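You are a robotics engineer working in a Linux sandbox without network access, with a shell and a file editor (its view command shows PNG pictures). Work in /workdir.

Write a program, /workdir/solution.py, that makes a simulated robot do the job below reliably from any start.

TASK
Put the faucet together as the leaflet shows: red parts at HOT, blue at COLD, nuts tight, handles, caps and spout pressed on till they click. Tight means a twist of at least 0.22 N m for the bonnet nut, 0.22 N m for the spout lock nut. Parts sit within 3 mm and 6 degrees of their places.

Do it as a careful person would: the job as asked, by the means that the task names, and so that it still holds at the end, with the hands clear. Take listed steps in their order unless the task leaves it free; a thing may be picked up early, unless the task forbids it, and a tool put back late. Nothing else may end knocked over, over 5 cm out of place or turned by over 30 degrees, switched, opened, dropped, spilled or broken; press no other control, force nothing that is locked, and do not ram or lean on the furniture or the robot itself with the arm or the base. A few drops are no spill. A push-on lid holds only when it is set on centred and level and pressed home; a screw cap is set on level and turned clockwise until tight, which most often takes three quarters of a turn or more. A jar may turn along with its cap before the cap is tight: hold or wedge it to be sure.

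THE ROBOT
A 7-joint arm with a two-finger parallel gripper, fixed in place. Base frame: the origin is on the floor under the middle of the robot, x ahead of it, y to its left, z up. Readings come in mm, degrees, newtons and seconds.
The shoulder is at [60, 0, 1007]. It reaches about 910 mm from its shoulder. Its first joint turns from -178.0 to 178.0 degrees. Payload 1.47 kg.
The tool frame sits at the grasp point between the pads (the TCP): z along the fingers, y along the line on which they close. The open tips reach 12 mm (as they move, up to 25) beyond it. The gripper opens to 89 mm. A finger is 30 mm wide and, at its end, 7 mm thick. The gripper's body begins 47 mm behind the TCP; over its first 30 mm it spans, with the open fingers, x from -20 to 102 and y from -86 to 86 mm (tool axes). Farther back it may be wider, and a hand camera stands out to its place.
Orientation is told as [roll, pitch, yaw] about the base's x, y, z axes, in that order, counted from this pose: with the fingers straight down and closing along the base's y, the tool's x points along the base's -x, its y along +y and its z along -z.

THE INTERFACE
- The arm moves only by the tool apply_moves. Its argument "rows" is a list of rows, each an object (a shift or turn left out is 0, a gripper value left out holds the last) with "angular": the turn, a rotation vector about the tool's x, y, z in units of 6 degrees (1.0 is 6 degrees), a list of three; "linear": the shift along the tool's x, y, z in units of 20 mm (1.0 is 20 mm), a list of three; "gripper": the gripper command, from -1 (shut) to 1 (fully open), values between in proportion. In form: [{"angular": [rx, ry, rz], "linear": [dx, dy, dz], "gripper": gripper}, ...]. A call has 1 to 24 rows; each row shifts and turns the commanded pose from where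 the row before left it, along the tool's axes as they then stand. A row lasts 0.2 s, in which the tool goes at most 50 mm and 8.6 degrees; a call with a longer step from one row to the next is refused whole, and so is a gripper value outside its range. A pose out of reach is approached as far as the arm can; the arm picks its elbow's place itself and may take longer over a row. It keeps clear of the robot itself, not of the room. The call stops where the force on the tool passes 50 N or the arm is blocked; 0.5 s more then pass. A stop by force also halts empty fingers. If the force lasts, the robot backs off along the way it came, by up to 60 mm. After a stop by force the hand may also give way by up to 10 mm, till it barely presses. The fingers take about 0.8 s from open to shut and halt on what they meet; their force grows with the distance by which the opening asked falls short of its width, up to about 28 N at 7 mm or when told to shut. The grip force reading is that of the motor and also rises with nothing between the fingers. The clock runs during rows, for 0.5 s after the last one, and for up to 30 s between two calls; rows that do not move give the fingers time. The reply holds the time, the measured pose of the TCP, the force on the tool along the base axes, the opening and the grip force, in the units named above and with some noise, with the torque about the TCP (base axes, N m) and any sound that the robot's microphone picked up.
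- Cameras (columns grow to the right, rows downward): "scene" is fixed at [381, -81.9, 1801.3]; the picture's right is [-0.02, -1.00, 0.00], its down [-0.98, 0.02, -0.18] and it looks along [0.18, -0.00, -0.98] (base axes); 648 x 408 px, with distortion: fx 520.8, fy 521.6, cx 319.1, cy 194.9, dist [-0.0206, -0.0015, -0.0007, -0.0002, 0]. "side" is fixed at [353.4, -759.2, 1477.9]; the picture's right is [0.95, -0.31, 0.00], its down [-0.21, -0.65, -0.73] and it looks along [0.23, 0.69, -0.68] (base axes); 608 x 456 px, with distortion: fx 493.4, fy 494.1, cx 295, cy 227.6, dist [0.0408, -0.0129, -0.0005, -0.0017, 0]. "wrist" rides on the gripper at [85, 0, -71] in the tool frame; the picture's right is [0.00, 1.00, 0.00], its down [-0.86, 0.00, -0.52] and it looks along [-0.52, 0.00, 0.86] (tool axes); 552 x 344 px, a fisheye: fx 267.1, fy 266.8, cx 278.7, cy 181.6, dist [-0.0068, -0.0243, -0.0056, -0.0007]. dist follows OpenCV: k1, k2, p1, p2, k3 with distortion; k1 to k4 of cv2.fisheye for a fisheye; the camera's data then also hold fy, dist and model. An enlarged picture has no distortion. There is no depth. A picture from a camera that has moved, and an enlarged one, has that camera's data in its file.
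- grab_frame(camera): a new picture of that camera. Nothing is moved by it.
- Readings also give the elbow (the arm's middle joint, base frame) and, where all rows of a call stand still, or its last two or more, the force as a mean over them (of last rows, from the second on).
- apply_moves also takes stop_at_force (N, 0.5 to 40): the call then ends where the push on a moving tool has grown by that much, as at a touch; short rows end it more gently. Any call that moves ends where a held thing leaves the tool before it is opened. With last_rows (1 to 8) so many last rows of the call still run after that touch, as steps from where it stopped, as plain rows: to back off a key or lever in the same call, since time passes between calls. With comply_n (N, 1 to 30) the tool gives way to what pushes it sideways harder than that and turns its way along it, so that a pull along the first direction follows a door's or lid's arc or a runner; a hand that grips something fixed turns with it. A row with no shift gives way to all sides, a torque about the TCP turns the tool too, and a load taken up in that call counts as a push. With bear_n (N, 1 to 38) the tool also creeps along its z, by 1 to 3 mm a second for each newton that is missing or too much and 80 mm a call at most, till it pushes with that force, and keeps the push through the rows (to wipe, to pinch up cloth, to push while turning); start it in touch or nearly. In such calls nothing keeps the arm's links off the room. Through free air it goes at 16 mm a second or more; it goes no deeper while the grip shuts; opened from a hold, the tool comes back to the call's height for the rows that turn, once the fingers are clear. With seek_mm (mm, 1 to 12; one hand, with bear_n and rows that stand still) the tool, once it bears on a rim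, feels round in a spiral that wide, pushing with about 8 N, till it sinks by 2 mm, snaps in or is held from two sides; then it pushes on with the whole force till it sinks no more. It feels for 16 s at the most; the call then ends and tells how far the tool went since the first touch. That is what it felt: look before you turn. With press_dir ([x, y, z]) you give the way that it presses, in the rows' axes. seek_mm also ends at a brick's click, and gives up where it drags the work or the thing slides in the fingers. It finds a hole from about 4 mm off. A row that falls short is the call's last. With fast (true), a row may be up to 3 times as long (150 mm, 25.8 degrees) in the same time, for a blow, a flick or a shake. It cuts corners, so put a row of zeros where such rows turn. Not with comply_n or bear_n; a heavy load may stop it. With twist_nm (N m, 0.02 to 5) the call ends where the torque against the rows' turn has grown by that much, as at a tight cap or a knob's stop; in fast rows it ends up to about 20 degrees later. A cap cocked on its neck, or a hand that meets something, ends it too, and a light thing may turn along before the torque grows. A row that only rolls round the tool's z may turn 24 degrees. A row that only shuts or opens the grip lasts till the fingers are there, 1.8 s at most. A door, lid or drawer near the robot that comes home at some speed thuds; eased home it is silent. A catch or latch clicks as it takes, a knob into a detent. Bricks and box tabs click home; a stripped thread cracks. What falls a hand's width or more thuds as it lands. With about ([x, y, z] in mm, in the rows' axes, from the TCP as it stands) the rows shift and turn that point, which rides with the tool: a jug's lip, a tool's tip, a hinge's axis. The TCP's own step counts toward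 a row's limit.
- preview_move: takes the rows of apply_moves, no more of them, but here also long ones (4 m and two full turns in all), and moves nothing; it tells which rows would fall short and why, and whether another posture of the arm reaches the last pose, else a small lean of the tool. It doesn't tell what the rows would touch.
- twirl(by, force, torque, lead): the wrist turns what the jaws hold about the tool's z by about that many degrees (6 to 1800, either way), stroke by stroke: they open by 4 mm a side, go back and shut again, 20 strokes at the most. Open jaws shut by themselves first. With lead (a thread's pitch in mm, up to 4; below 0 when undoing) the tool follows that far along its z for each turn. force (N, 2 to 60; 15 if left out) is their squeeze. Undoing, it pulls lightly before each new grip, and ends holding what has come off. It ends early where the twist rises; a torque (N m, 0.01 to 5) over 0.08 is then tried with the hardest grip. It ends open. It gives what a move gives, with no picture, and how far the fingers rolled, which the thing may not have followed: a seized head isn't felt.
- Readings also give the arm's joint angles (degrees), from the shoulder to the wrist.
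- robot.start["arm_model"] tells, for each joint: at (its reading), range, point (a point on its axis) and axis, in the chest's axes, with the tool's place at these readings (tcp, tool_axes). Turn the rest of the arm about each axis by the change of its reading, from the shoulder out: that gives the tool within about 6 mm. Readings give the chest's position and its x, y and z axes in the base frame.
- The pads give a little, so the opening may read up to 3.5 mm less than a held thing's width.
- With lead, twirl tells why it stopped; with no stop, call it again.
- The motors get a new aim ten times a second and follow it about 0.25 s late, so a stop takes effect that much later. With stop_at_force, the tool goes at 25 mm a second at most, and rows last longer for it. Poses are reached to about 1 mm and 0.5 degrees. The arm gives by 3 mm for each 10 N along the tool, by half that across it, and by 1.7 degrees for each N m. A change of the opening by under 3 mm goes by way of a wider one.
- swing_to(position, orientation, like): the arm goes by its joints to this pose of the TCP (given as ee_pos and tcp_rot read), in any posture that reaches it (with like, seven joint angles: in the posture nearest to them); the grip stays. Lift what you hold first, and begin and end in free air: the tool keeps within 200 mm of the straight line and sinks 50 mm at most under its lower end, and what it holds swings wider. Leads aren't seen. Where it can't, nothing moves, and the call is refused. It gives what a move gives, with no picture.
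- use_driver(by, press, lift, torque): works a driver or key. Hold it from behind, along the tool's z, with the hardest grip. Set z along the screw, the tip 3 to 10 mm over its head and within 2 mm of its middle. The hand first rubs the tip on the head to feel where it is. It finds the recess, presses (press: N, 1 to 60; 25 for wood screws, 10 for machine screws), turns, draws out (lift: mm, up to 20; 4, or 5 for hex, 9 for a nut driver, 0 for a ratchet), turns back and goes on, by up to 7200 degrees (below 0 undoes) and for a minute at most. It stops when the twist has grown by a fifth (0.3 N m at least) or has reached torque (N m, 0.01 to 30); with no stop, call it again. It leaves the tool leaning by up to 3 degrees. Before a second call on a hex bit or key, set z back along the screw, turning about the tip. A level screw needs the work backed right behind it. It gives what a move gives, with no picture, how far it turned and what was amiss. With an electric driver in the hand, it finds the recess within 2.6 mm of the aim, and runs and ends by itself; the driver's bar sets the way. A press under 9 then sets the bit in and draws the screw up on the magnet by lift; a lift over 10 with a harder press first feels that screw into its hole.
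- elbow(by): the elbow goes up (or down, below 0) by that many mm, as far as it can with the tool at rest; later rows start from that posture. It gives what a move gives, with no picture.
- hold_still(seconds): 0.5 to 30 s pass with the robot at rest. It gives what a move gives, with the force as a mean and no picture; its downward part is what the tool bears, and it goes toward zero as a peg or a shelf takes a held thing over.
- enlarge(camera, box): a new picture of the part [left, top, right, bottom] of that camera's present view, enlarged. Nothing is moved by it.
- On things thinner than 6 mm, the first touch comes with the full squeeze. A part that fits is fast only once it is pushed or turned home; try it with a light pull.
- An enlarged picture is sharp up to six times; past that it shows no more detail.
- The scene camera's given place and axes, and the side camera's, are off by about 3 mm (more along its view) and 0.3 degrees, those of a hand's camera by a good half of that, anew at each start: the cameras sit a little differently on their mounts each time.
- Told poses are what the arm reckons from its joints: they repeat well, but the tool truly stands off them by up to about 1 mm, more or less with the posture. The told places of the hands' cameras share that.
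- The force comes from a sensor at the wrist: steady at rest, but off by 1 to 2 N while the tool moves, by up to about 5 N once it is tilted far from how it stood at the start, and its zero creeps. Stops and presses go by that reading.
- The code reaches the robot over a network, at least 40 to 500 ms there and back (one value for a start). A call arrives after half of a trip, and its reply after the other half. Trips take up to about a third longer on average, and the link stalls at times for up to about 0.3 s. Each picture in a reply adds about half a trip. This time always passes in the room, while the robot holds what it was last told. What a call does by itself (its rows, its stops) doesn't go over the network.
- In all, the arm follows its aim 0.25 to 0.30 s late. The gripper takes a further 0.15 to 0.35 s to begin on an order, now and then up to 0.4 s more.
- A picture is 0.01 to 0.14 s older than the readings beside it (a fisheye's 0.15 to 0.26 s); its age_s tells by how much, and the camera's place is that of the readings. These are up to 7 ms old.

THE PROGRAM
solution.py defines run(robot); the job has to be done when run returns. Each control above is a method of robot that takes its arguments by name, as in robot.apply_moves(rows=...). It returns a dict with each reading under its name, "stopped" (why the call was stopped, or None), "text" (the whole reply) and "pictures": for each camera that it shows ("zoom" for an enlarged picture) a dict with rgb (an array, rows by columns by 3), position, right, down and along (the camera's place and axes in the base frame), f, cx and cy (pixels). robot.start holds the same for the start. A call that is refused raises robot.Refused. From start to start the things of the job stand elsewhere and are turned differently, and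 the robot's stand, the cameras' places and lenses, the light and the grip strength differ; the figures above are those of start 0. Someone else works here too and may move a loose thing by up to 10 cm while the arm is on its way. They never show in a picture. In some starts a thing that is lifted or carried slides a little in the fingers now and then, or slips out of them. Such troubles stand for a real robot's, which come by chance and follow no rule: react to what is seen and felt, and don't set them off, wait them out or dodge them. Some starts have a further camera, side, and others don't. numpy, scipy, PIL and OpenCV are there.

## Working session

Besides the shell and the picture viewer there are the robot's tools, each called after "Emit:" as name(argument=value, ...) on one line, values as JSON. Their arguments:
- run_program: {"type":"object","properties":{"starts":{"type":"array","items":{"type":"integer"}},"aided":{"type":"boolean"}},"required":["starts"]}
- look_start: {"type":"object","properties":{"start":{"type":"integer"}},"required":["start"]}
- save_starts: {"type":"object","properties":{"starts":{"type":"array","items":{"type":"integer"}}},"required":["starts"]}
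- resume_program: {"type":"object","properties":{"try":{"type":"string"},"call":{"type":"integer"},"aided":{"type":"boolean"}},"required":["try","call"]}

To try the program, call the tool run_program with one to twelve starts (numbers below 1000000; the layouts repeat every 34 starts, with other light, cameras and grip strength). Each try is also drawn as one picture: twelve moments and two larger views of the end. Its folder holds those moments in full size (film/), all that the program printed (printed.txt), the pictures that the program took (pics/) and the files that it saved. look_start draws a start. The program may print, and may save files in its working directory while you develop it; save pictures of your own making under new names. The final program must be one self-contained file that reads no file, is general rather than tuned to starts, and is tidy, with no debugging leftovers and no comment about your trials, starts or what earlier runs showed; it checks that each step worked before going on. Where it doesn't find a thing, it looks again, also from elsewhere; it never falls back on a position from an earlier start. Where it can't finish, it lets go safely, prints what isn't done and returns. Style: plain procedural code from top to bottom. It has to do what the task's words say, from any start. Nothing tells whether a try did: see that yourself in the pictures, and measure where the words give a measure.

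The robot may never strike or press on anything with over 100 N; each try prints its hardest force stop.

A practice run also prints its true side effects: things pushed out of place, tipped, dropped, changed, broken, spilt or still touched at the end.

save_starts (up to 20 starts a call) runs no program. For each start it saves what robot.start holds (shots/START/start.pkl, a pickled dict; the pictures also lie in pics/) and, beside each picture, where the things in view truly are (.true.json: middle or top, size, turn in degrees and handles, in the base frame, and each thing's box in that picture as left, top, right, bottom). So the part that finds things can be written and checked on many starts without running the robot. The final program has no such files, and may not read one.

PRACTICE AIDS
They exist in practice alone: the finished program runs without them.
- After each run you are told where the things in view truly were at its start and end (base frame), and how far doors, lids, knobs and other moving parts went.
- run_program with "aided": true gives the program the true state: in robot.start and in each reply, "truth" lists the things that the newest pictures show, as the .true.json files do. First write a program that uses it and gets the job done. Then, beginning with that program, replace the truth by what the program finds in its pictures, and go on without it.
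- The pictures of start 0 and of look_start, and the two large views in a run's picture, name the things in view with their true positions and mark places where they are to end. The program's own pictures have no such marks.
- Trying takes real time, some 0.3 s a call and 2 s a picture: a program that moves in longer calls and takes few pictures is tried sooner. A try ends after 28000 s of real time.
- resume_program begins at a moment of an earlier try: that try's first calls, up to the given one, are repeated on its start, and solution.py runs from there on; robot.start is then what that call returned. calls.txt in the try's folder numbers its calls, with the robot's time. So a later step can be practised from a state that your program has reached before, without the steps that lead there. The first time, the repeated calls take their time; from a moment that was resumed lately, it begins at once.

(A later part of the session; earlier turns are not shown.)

Emit:
run_program(starts=[135,169,96,99,88,91,186])

```text
start 135: the program ran to its end; ended at 1188 s after 481 calls; force stops 0; side effects: none; picture: runs/083_start135/film.png
truly, at the start (base frame, mm): base ring middle [316.0, 261.0, 744.0], turned -31.0 degrees; base ring middle [590.0, 0.0, 744.0], turned 88.0 degrees; base ring middle [883.0, 191.0, 744.0], turned -64.0 degrees; red cartridge middle [230.0, 298.0, 771.0], turned 124.0 degrees; tall trim bell middle [314.0, 408.0, 757.0], turned 41.0 degrees; blue cartridge middle [260.0, 381.0, 771.0], turned -173.0 degrees; tall trim bell middle [733.0, 3.0, 757.0], turned -121.0 degrees; low spout collar middle [496.0, 159.0, 751.0], turned -55.0 degrees; lift rod middle [456.0, 499.0, 805.0], turned -45.0 degrees; bonnet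 nut middle [422.0, 202.0, 751.0], turned 97.0 degrees; cross handle middle [407.0, 347.0, 753.0], turned 21.0 degrees; red index cap middle [468.0, 288.0, 747.0], turned -137.0 degrees; bonnet nut middle [549.0, 108.0, 751.0], turned 137.0 degrees; cross handle middle [665.0, 82.0, 753.0], turned -135.0 degrees; blue index cap middle [599.0, 134.0, 747.0], turned 25.0 degrees; spout lock nut middle [512.0, 248.0, 746.0], turned 0.0 degrees
truly, at the end (base frame, mm): base ring middle [518.0, 352.0, 802.0], turned -39.0 degrees; base ring middle [590.0, 280.0, 802.0], turned 116.0 degrees; base ring middle [662.0, 207.0, 802.0], turned -55.0 degrees; red cartridge middle [519.0, 351.0, 829.0], turned 101.0 degrees; tall trim bell middle [520.0, 351.0, 823.0], turned 20.0 degrees; blue cartridge middle [662.0, 208.0, 829.0], turned 144.0 degrees; tall trim bell middle [663.0, 208.0, 823.0], turned -102.0 degrees; low spout collar middle [591.0, 280.0, 817.0], turned -48.0 degrees; lift rod middle [618.0, 306.0, 813.0], turned -68.0 degrees; bonnet nut middle [519.0, 351.0, 823.0], turned 86.0 degrees; cross handle middle [519.0, 351.0, 859.0], turned 45.0 degrees; red index cap middle [519.0, 351.0, 874.0], turned -136.0 degrees; bonnet nut middle [662.0, 208.0, 823.0], turned 124.0 degrees; cross handle middle [662.0, 208.0, 859.0], turned -135.0 degrees; blue index cap middle [662.0, 208.0, 874.0], turned 31.0 degrees; spout lock nut middle [590.0, 279.0, 812.0], turned -12.0 degrees
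The faucet is put together.

start 169: the program ran to its end; ended at 1201 s after 526 calls; force stops 0; side effects: none; picture: runs/083_start169/film.png
truly, at the start (base frame, mm): base ring middle [316.0, 261.0, 744.0], turned -31.0 degrees; base ring middle [590.0, -1.0, 744.0], turned 88.0 degrees; base ring middle [883.0, 191.0, 744.0], turned -64.0 degrees; red cartridge middle [230.0, 298.0, 771.0], turned 124.0 degrees; tall trim bell middle [314.0, 408.0, 757.0], turned 41.0 degrees; blue cartridge middle [260.0, 381.0, 771.0], turned -173.0 degrees; tall trim bell middle [733.0, 3.0, 757.0], turned -121.0 degrees; low spout collar middle [496.0, 159.0, 751.0], turned -56.0 degrees; lift rod middle [456.0, 499.0, 805.0], turned -45.0 degrees; bonnet nut middle [422.0, 201.0, 751.0], turned 97.0 degrees; cross handle middle [407.0, 347.0, 753.0], turned 21.0 degrees; red index cap middle [468.0, 288.0, 747.0], turned -137.0 degrees; bonnet nut middle [549.0, 108.0, 751.0], turned 137.0 degrees; cross handle middle [665.0, 82.0, 753.0], turned -135.0 degrees; blue index cap middle [599.0, 134.0, 747.0], turned 25.0 degrees; spout lock nut middle [512.0, 248.0, 746.0], turned 0.0 degrees
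truly, at the end (base frame, mm): base ring middle [519.0, 351.0, 802.0], turned -39.0 degrees; base ring middle [590.0, 279.0, 802.0], turned 116.0 degrees; base ring middle [663.0, 207.0, 802.0], turned -57.0 degrees; red cartridge middle [518.0, 351.0, 829.0], turned 100.0 degrees; tall trim bell middle [518.0, 351.0, 823.0], turned 21.0 degrees; blue cartridge middle [662.0, 207.0, 829.0], turned 144.0 degrees; tall trim bell middle [661.0, 207.0, 823.0], turned -102.0 degrees; low spout collar middle [590.0, 279.0, 817.0], turned -48.0 degrees; lift rod middle [617.0, 306.0, 813.0], turned -67.0 degrees; bonnet nut middle [519.0, 351.0, 823.0], turned 89.0 degrees; cross handle middle [519.0, 351.0, 859.0], turned 43.0 degrees; red index cap middle [519.0, 351.0, 874.0], turned -135.0 degrees; bonnet nut middle [662.0, 207.0, 823.0], turned 125.0 degrees; cross handle middle [662.0, 207.0, 859.0], turned -134.0 degrees; blue index cap middle [662.0, 207.0, 874.0], turned 32.0 degrees; spout lock nut middle [590.0, 279.0, 812.0], turned -7.0 degrees
handle at COLD: something is in the way of the handle
The faucet is put together.

start 96: the program ran to its end; ended at 1312 s after 516 calls; force stops 0; side effects: none; picture: runs/083_start96/film.png
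truly, at the start (base frame, mm): base ring middle [359.0, 260.0, 744.0], turned -155.0 degrees; base ring middle [446.0, 137.0, 744.0], turned -174.0 degrees; base ring middle [750.0, 45.0, 744.0], turned 8.0 degrees; red cartridge middle [392.0, 312.0, 771.0], turned -120.0 degrees; tall trim bell middle [359.0, 398.0, 757.0], turned -96.0 degrees; blue cartridge middle [537.0, 327.0, 771.0], turned 175.0 degrees; tall trim bell middle [626.0, 58.0, 757.0], turned 45.0 degrees; low spout collar middle [605.0, 182.0, 751.0], turned -40.0 degrees; lift rod middle [491.0, 534.0, 805.0], turned -45.0 degrees; bonnet nut middle [492.0, 242.0, 751.0], turned 149.0 degrees; cross handle middle [498.0, 453.0, 753.0], turned -57.0 degrees; red index cap middle [444.0, 305.0, 747.0], turned -98.0 degrees; bonnet nut middle [566.0, 118.0, 751.0], turned -51.0 degrees; cross handle middle [749.0, 192.0, 753.0], turned -142.0 degrees; blue index cap middle [679.0, 109.0, 747.0], turned 155.0 degrees; spout lock nut middle [552.0, 263.0, 746.0], turned 130.0 degrees
truly, at the end (base frame, mm): base ring middle [554.0, 386.0, 802.0], turned -145.0 degrees; base ring middle [626.0, 315.0, 802.0], turned -165.0 degrees; base ring middle [698.0, 243.0, 802.0], turned 26.0 degrees; red cartridge middle [554.0, 387.0, 829.0], turned -125.0 degrees; tall trim bell middle [555.0, 387.0, 823.0], turned -111.0 degrees; blue cartridge middle [698.0, 242.0, 829.0], turned 161.0 degrees; tall trim bell middle [699.0, 243.0, 823.0], turned 60.0 degrees; low spout collar middle [626.0, 314.0, 817.0], turned -30.0 degrees; lift rod middle [652.0, 343.0, 813.0], turned -66.0 degrees; bonnet nut middle [554.0, 387.0, 823.0], turned 137.0 degrees; cross handle middle [554.0, 387.0, 859.0],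 turned -44.0 degrees; red index cap middle [554.0, 387.0, 874.0], turned -98.0 degrees; bonnet nut middle [698.0, 243.0, 823.0], turned -67.0 degrees; cross handle middle [698.0, 243.0, 859.0], turned -135.0 degrees; blue index cap middle [698.0, 243.0, 874.0], turned 178.0 degrees; spout lock nut middle [626.0, 315.0, 812.0], turned 119.0 degrees
ring at HOT: the ring is not in the fingers
The faucet is put together.

start 99: the program ran to its end; ended at 2022 s after 934 calls; force stops 0; side effects: none; picture: runs/083_start99/film.png
truly, at the start (base frame, mm): base ring middle [224.0, -402.0, 744.0], turned 109.0 degrees; base ring middle [314.0, -436.0, 744.0], turned 56.0 degrees; base ring middle [2.0, -692.0, 744.0], turned -47.0 degrees; red cartridge middle [570.0, -520.0, 771.0], turned 42.0 degrees; tall trim bell middle [356.0, -298.0, 757.0], turned 85.0 degrees; blue cartridge middle [375.0, -384.0, 771.0], turned -158.0 degrees; tall trim bell middle [99.0, -669.0, 757.0], turned -140.0 degrees; low spout collar middle [206.0, -602.0, 751.0], turned -133.0 degrees; lift rod middle [534.0, -491.0, 805.0], turned -135.0 degrees; bonnet nut middle [203.0, -487.0, 751.0], turned 30.0 degrees; cross handle middle [418.0, -452.0, 753.0], turned -63.0 degrees; red index cap middle [337.0, -498.0, 747.0], turned -93.0 degrees; bonnet nut middle [121.0, -542.0, 751.0], turned 154.0 degrees; cross handle middle [182.0, -738.0, 753.0], turned -101.0 degrees; blue index cap middle [155.0, -631.0, 747.0], turned -160.0 degrees; spout lock nut middle [277.0, -525.0, 746.0], turned -150.0 degrees
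truly, at the end (base frame, mm): base ring middle [315.0, -625.0, 802.0], turned 108.0 degrees; base ring middle [387.0, -554.0, 802.0], turned 47.0 degrees; base ring middle [243.0, -698.0, 802.0], turned -27.0 degrees; red cartridge middle [386.0, -554.0, 829.0], turned 27.0 degrees; tall trim bell middle [386.0, -554.0, 823.0], turned 72.0 degrees; blue cartridge middle [243.0, -698.0, 829.0], turned 58.0 degrees; tall trim bell middle [243.0, -699.0, 823.0], turned -128.0 degrees; low spout collar middle [315.0, -626.0, 817.0], turned -125.0 degrees; lift rod middle [341.0, -652.0, 813.0], turned -155.0 degrees; bonnet nut middle [387.0, -554.0, 823.0], turned 23.0 degrees; cross handle middle [386.0, -554.0, 859.0], turned -45.0 degrees; red index cap middle [386.0, -554.0, 874.0], turned -66.0 degrees; bonnet nut middle [243.0, -698.0, 823.0], turned 30.0 degrees; cross handle middle [243.0, -698.0, 859.0], turned -136.0 degrees; blue index cap middle [243.0, -698.0, 874.0], turned -154.0 degrees; spout lock nut middle [315.0, -626.0, 812.0], turned -162.0 degrees
red cap at HOT: the arm was stopped on its way
red cap at HOT: the cap did not go on
spout on the middle post: the spout did not go on
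spout on the middle post: the spout does not stay clicked
The faucet is put together.

start 88: the program ran to its end; ended at 1570 s after 601 calls; force stops 0; side effects: none; picture: runs/083_start88/film.png
truly, at the start (base frame, mm): base ring middle [260.0, 411.0, 744.0], turned -56.0 degrees; base ring middle [448.0, 208.0, 744.0], turned -51.0 degrees; base ring middle [682.0, 62.0, 744.0], turned 98.0 degrees; red cartridge middle [404.0, 591.0, 771.0], turned -37.0 degrees; tall trim bell middle [330.0, 463.0, 757.0], turned -132.0 degrees; blue cartridge middle [494.0, 654.0, 771.0], turned -37.0 degrees; tall trim bell middle [557.0, 84.0, 757.0], turned 6.0 degrees; low spout collar middle [526.0, 246.0, 751.0], turned 36.0 degrees; lift rod middle [456.0, 569.0, 805.0], turned -45.0 degrees; bonnet nut middle [386.0, 263.0, 751.0], turned -51.0 degrees; cross handle middle [395.0, 405.0, 753.0], turned -65.0 degrees; red index cap middle [462.0, 374.0, 747.0], turned 47.0 degrees; bonnet nut middle [502.0, 136.0, 751.0], turned -51.0 degrees; cross handle middle [655.0, 172.0, 753.0], turned 112.0 degrees; blue index cap middle [576.0, 206.0, 747.0], turned -44.0 degrees; spout lock nut middle [502.0, 339.0, 746.0], turned 103.0 degrees
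truly, at the end (base frame, mm): base ring middle [662.0, 279.0, 802.0], turned -94.0 degrees; base ring middle [518.0, 422.0, 802.0], turned -36.0 degrees; base ring middle [590.0, 351.0, 802.0], turned 118.0 degrees; red cartridge middle [518.0, 422.0, 829.0], turned -54.0 degrees; tall trim bell middle [518.0, 422.0, 823.0], turned -150.0 degrees; blue cartridge middle [663.0, 278.0, 829.0], turned -36.0 degrees; tall trim bell middle [662.0, 278.0, 823.0], turned 21.0 degrees; low spout collar middle [590.0, 350.0, 817.0], turned 42.0 degrees; lift rod middle [617.0, 376.0, 813.0], turned -66.0 degrees; bonnet nut middle [519.0, 422.0, 823.0], turned -68.0 degrees; cross handle middle [519.0, 422.0, 859.0], turned -47.0 degrees; red index cap middle [519.0, 422.0, 874.0], turned 46.0 degrees; bonnet nut middle [662.0, 278.0, 823.0], turned -67.0 degrees; cross handle middle [662.0, 278.0, 859.0], turned 134.0 degrees; blue index cap middle [662.0, 278.0, 874.0], turned -40.0 degrees; spout lock nut middle [590.0, 350.0, 812.0], turned 86.0 degrees
blue cartridge at COLD: the cartridge did not go on
The faucet is put together.

start 91: the program ran to its end; ended at 976 s after 386 calls; force stops 0; side effects: none; picture: runs/083_start91/film.png
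truly, at the start (base frame, mm): base ring middle [304.0, 260.0, 744.0], turned -33.0 degrees; base ring middle [503.0, 54.0, 744.0], turned 137.0 degrees; base ring middle [672.0, 22.0, 744.0], turned 157.0 degrees; red cartridge middle [512.0, 621.0, 771.0], turned 84.0 degrees; tall trim bell middle [332.0, 562.0, 757.0], turned -75.0 degrees; blue cartridge middle [471.0, 206.0, 771.0], turned 88.0 degrees; tall trim bell middle [575.0, -35.0, 757.0], turned 91.0 degrees; low spout collar middle [381.0, 180.0, 751.0], turned 127.0 degrees; lift rod middle [421.0, 534.0, 805.0], turned -45.0 degrees; bonnet nut middle [374.0, 388.0, 751.0], turned 67.0 degrees; cross handle middle [244.0, 381.0, 753.0], turned 142.0 degrees; red index cap middle [429.0, 321.0, 747.0], turned -17.0 degrees; bonnet nut middle [485.0, 150.0, 751.0], turned 127.0 degrees; cross handle middle [586.0, 91.0, 753.0], turned -26.0 degrees; blue index cap middle [556.0, 237.0, 747.0], turned -180.0 degrees; spout lock nut middle [402.0, 265.0, 746.0], turned -49.0 degrees
truly, at the end (base frame, mm): base ring middle [483.0, 386.0, 802.0], turned -37.0 degrees; base ring middle [555.0, 314.0, 802.0], turned 163.0 degrees; base ring middle [627.0, 242.0, 802.0], turned 178.0 degrees; red cartridge middle [483.0, 386.0, 829.0], turned 71.0 degrees; tall trim bell middle [484.0, 387.0, 823.0], turned -97.0 degrees; blue cartridge middle [627.0, 243.0, 829.0], turned 85.0 degrees; tall trim bell middle [627.0, 242.0, 823.0], turned 118.0 degrees; low spout collar middle [556.0, 315.0, 817.0], turned 131.0 degrees; lift rod middle [582.0, 340.0, 813.0], turned -68.0 degrees; bonnet nut middle [483.0, 387.0, 823.0], turned 36.0 degrees; cross handle middle [483.0, 387.0, 859.0], turned 135.0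 degrees; red index cap middle [483.0, 387.0, 874.0], turned -16.0 degrees; bonnet nut middle [627.0, 243.0, 823.0], turned 110.0 degrees; cross handle middle [627.0, 243.0, 859.0], turned -45.0 degrees; blue index cap middle [627.0, 243.0, 874.0], turned 178.0 degrees; spout lock nut middle [555.0, 315.0, 812.0], turned -65.0 degrees
The faucet is put together.

start 186: the program ran to its end; ended at 1153 s after 500 calls; force stops 0; side effects: none; picture: runs/083_start186/film.png
truly, at the start (base frame, mm): base ring middle [348.0, 421.0, 744.0], turned 97.0 degrees; base ring middle [375.0, 300.0, 744.0], turned 72.0 degrees; base ring middle [720.0, 132.0, 744.0], turned -43.0 degrees; red cartridge middle [373.0, 636.0, 771.0], turned 7.0 degrees; tall trim bell middle [287.0, 498.0, 757.0], turned 13.0 degrees; blue cartridge middle [446.0, 544.0, 771.0], turned 178.0 degrees; tall trim bell middle [551.0, 184.0, 757.0], turned -72.0 degrees; low spout collar middle [538.0, 309.0, 751.0], turned -49.0 degrees; lift rod middle [456.0, 640.0, 805.0], turned -45.0 degrees; bonnet nut middle [429.0, 357.0, 751.0], turned -34.0 degrees; cross handle middle [409.0, 494.0, 753.0], turned -42.0 degrees; red index cap middle [457.0, 421.0, 747.0], turned 64.0 degrees; bonnet nut middle [503.0, 243.0, 751.0], turned 160.0 degrees; cross handle middle [655.0, 206.0, 753.0], turned 139.0 degrees; blue index cap middle [591.0, 269.0, 747.0], turned -148.0 degrees; spout lock nut middle [502.0, 380.0, 746.0], turned -53.0 degrees
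truly, at the end (base frame, mm): base ring middle [518.0, 493.0, 802.0], turned 94.0 degrees; base ring middle [590.0, 420.0, 802.0], turned 62.0 degrees; base ring middle [662.0, 349.0, 802.0], turned -18.0 degrees; red cartridge middle [518.0, 492.0, 829.0], turned -10.0 degrees; tall trim bell middle [518.0, 492.0, 823.0], turned -3.0 degrees; blue cartridge middle [662.0, 349.0, 829.0], turned 121.0 degrees; tall trim bell middle [662.0, 349.0, 823.0], turned 27.0 degrees; low spout collar middle [591.0, 421.0, 817.0], turned -44.0 degrees; lift rod middle [617.0, 447.0, 813.0], turned -64.0 degrees; bonnet nut middle [518.0, 493.0, 823.0], turned -38.0 degrees; cross handle middle [518.0, 493.0, 859.0], turned -46.0 degrees; red index cap middle [518.0, 493.0, 874.0], turned 148.0 degrees; bonnet nut middle [662.0, 349.0, 823.0], turned 131.0 degrees; cross handle middle [662.0, 349.0, 859.0], turned 135.0 degrees; blue index cap middle [662.0, 349.0, 874.0], turned 110.0 degrees; spout lock nut middle [590.0, 421.0, 812.0], turned -63.0 degrees
blue cartridge at COLD: the cartridge has shifted in the fingers
bonnet nut at HOT: the bonnet nut is not in the fingers
The faucet is put together.
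```

```bash
cd /workdir; cmp solution.py /tmp/solution_083.py && echo same; grep -c "_pickle\|_restore\|open(" solution.py
```

```text
same
0
```

View /workdir/runs/083_start99/film.png

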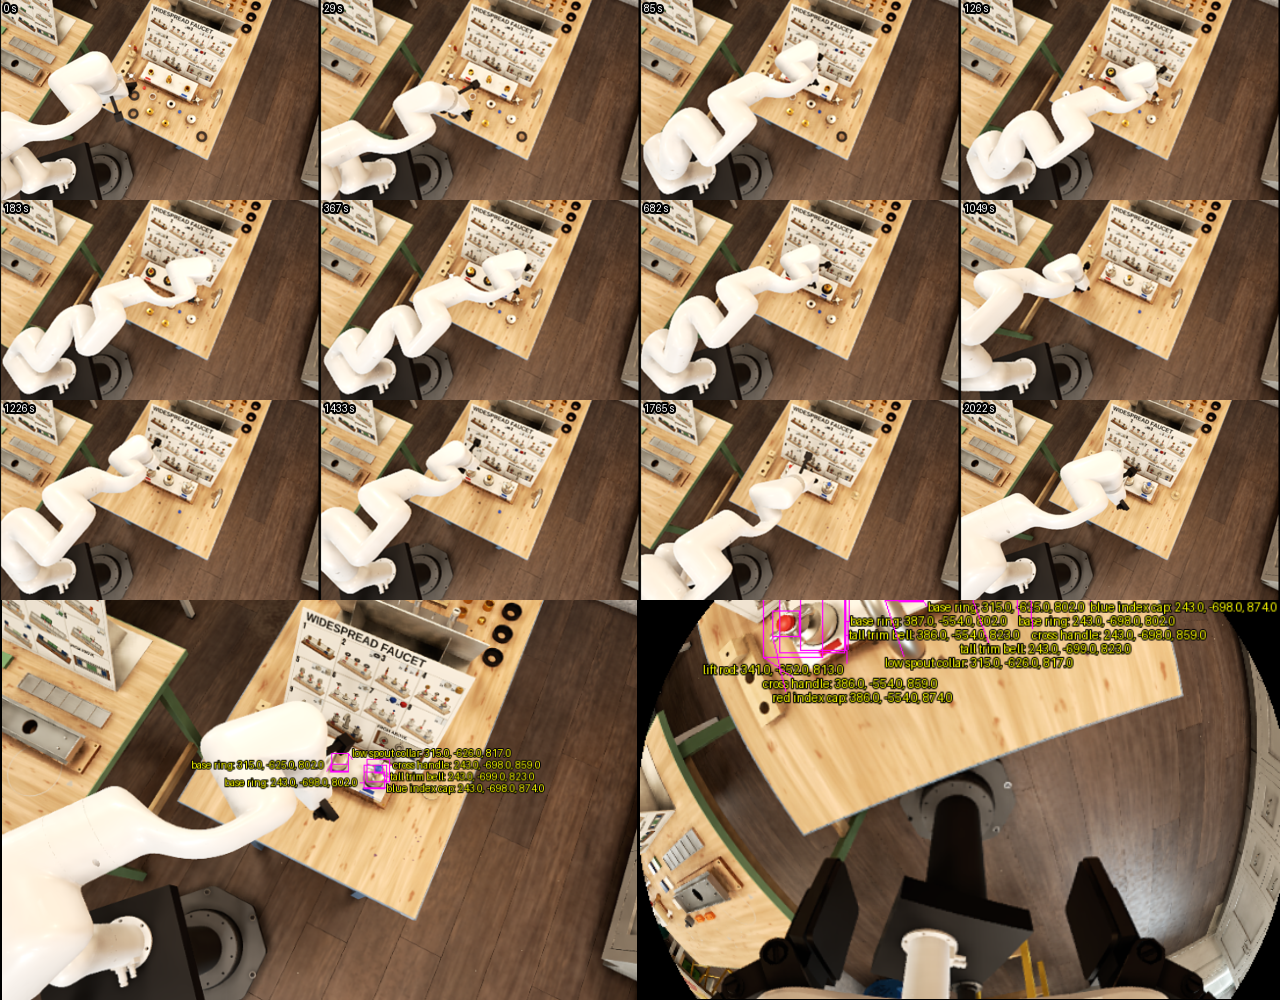

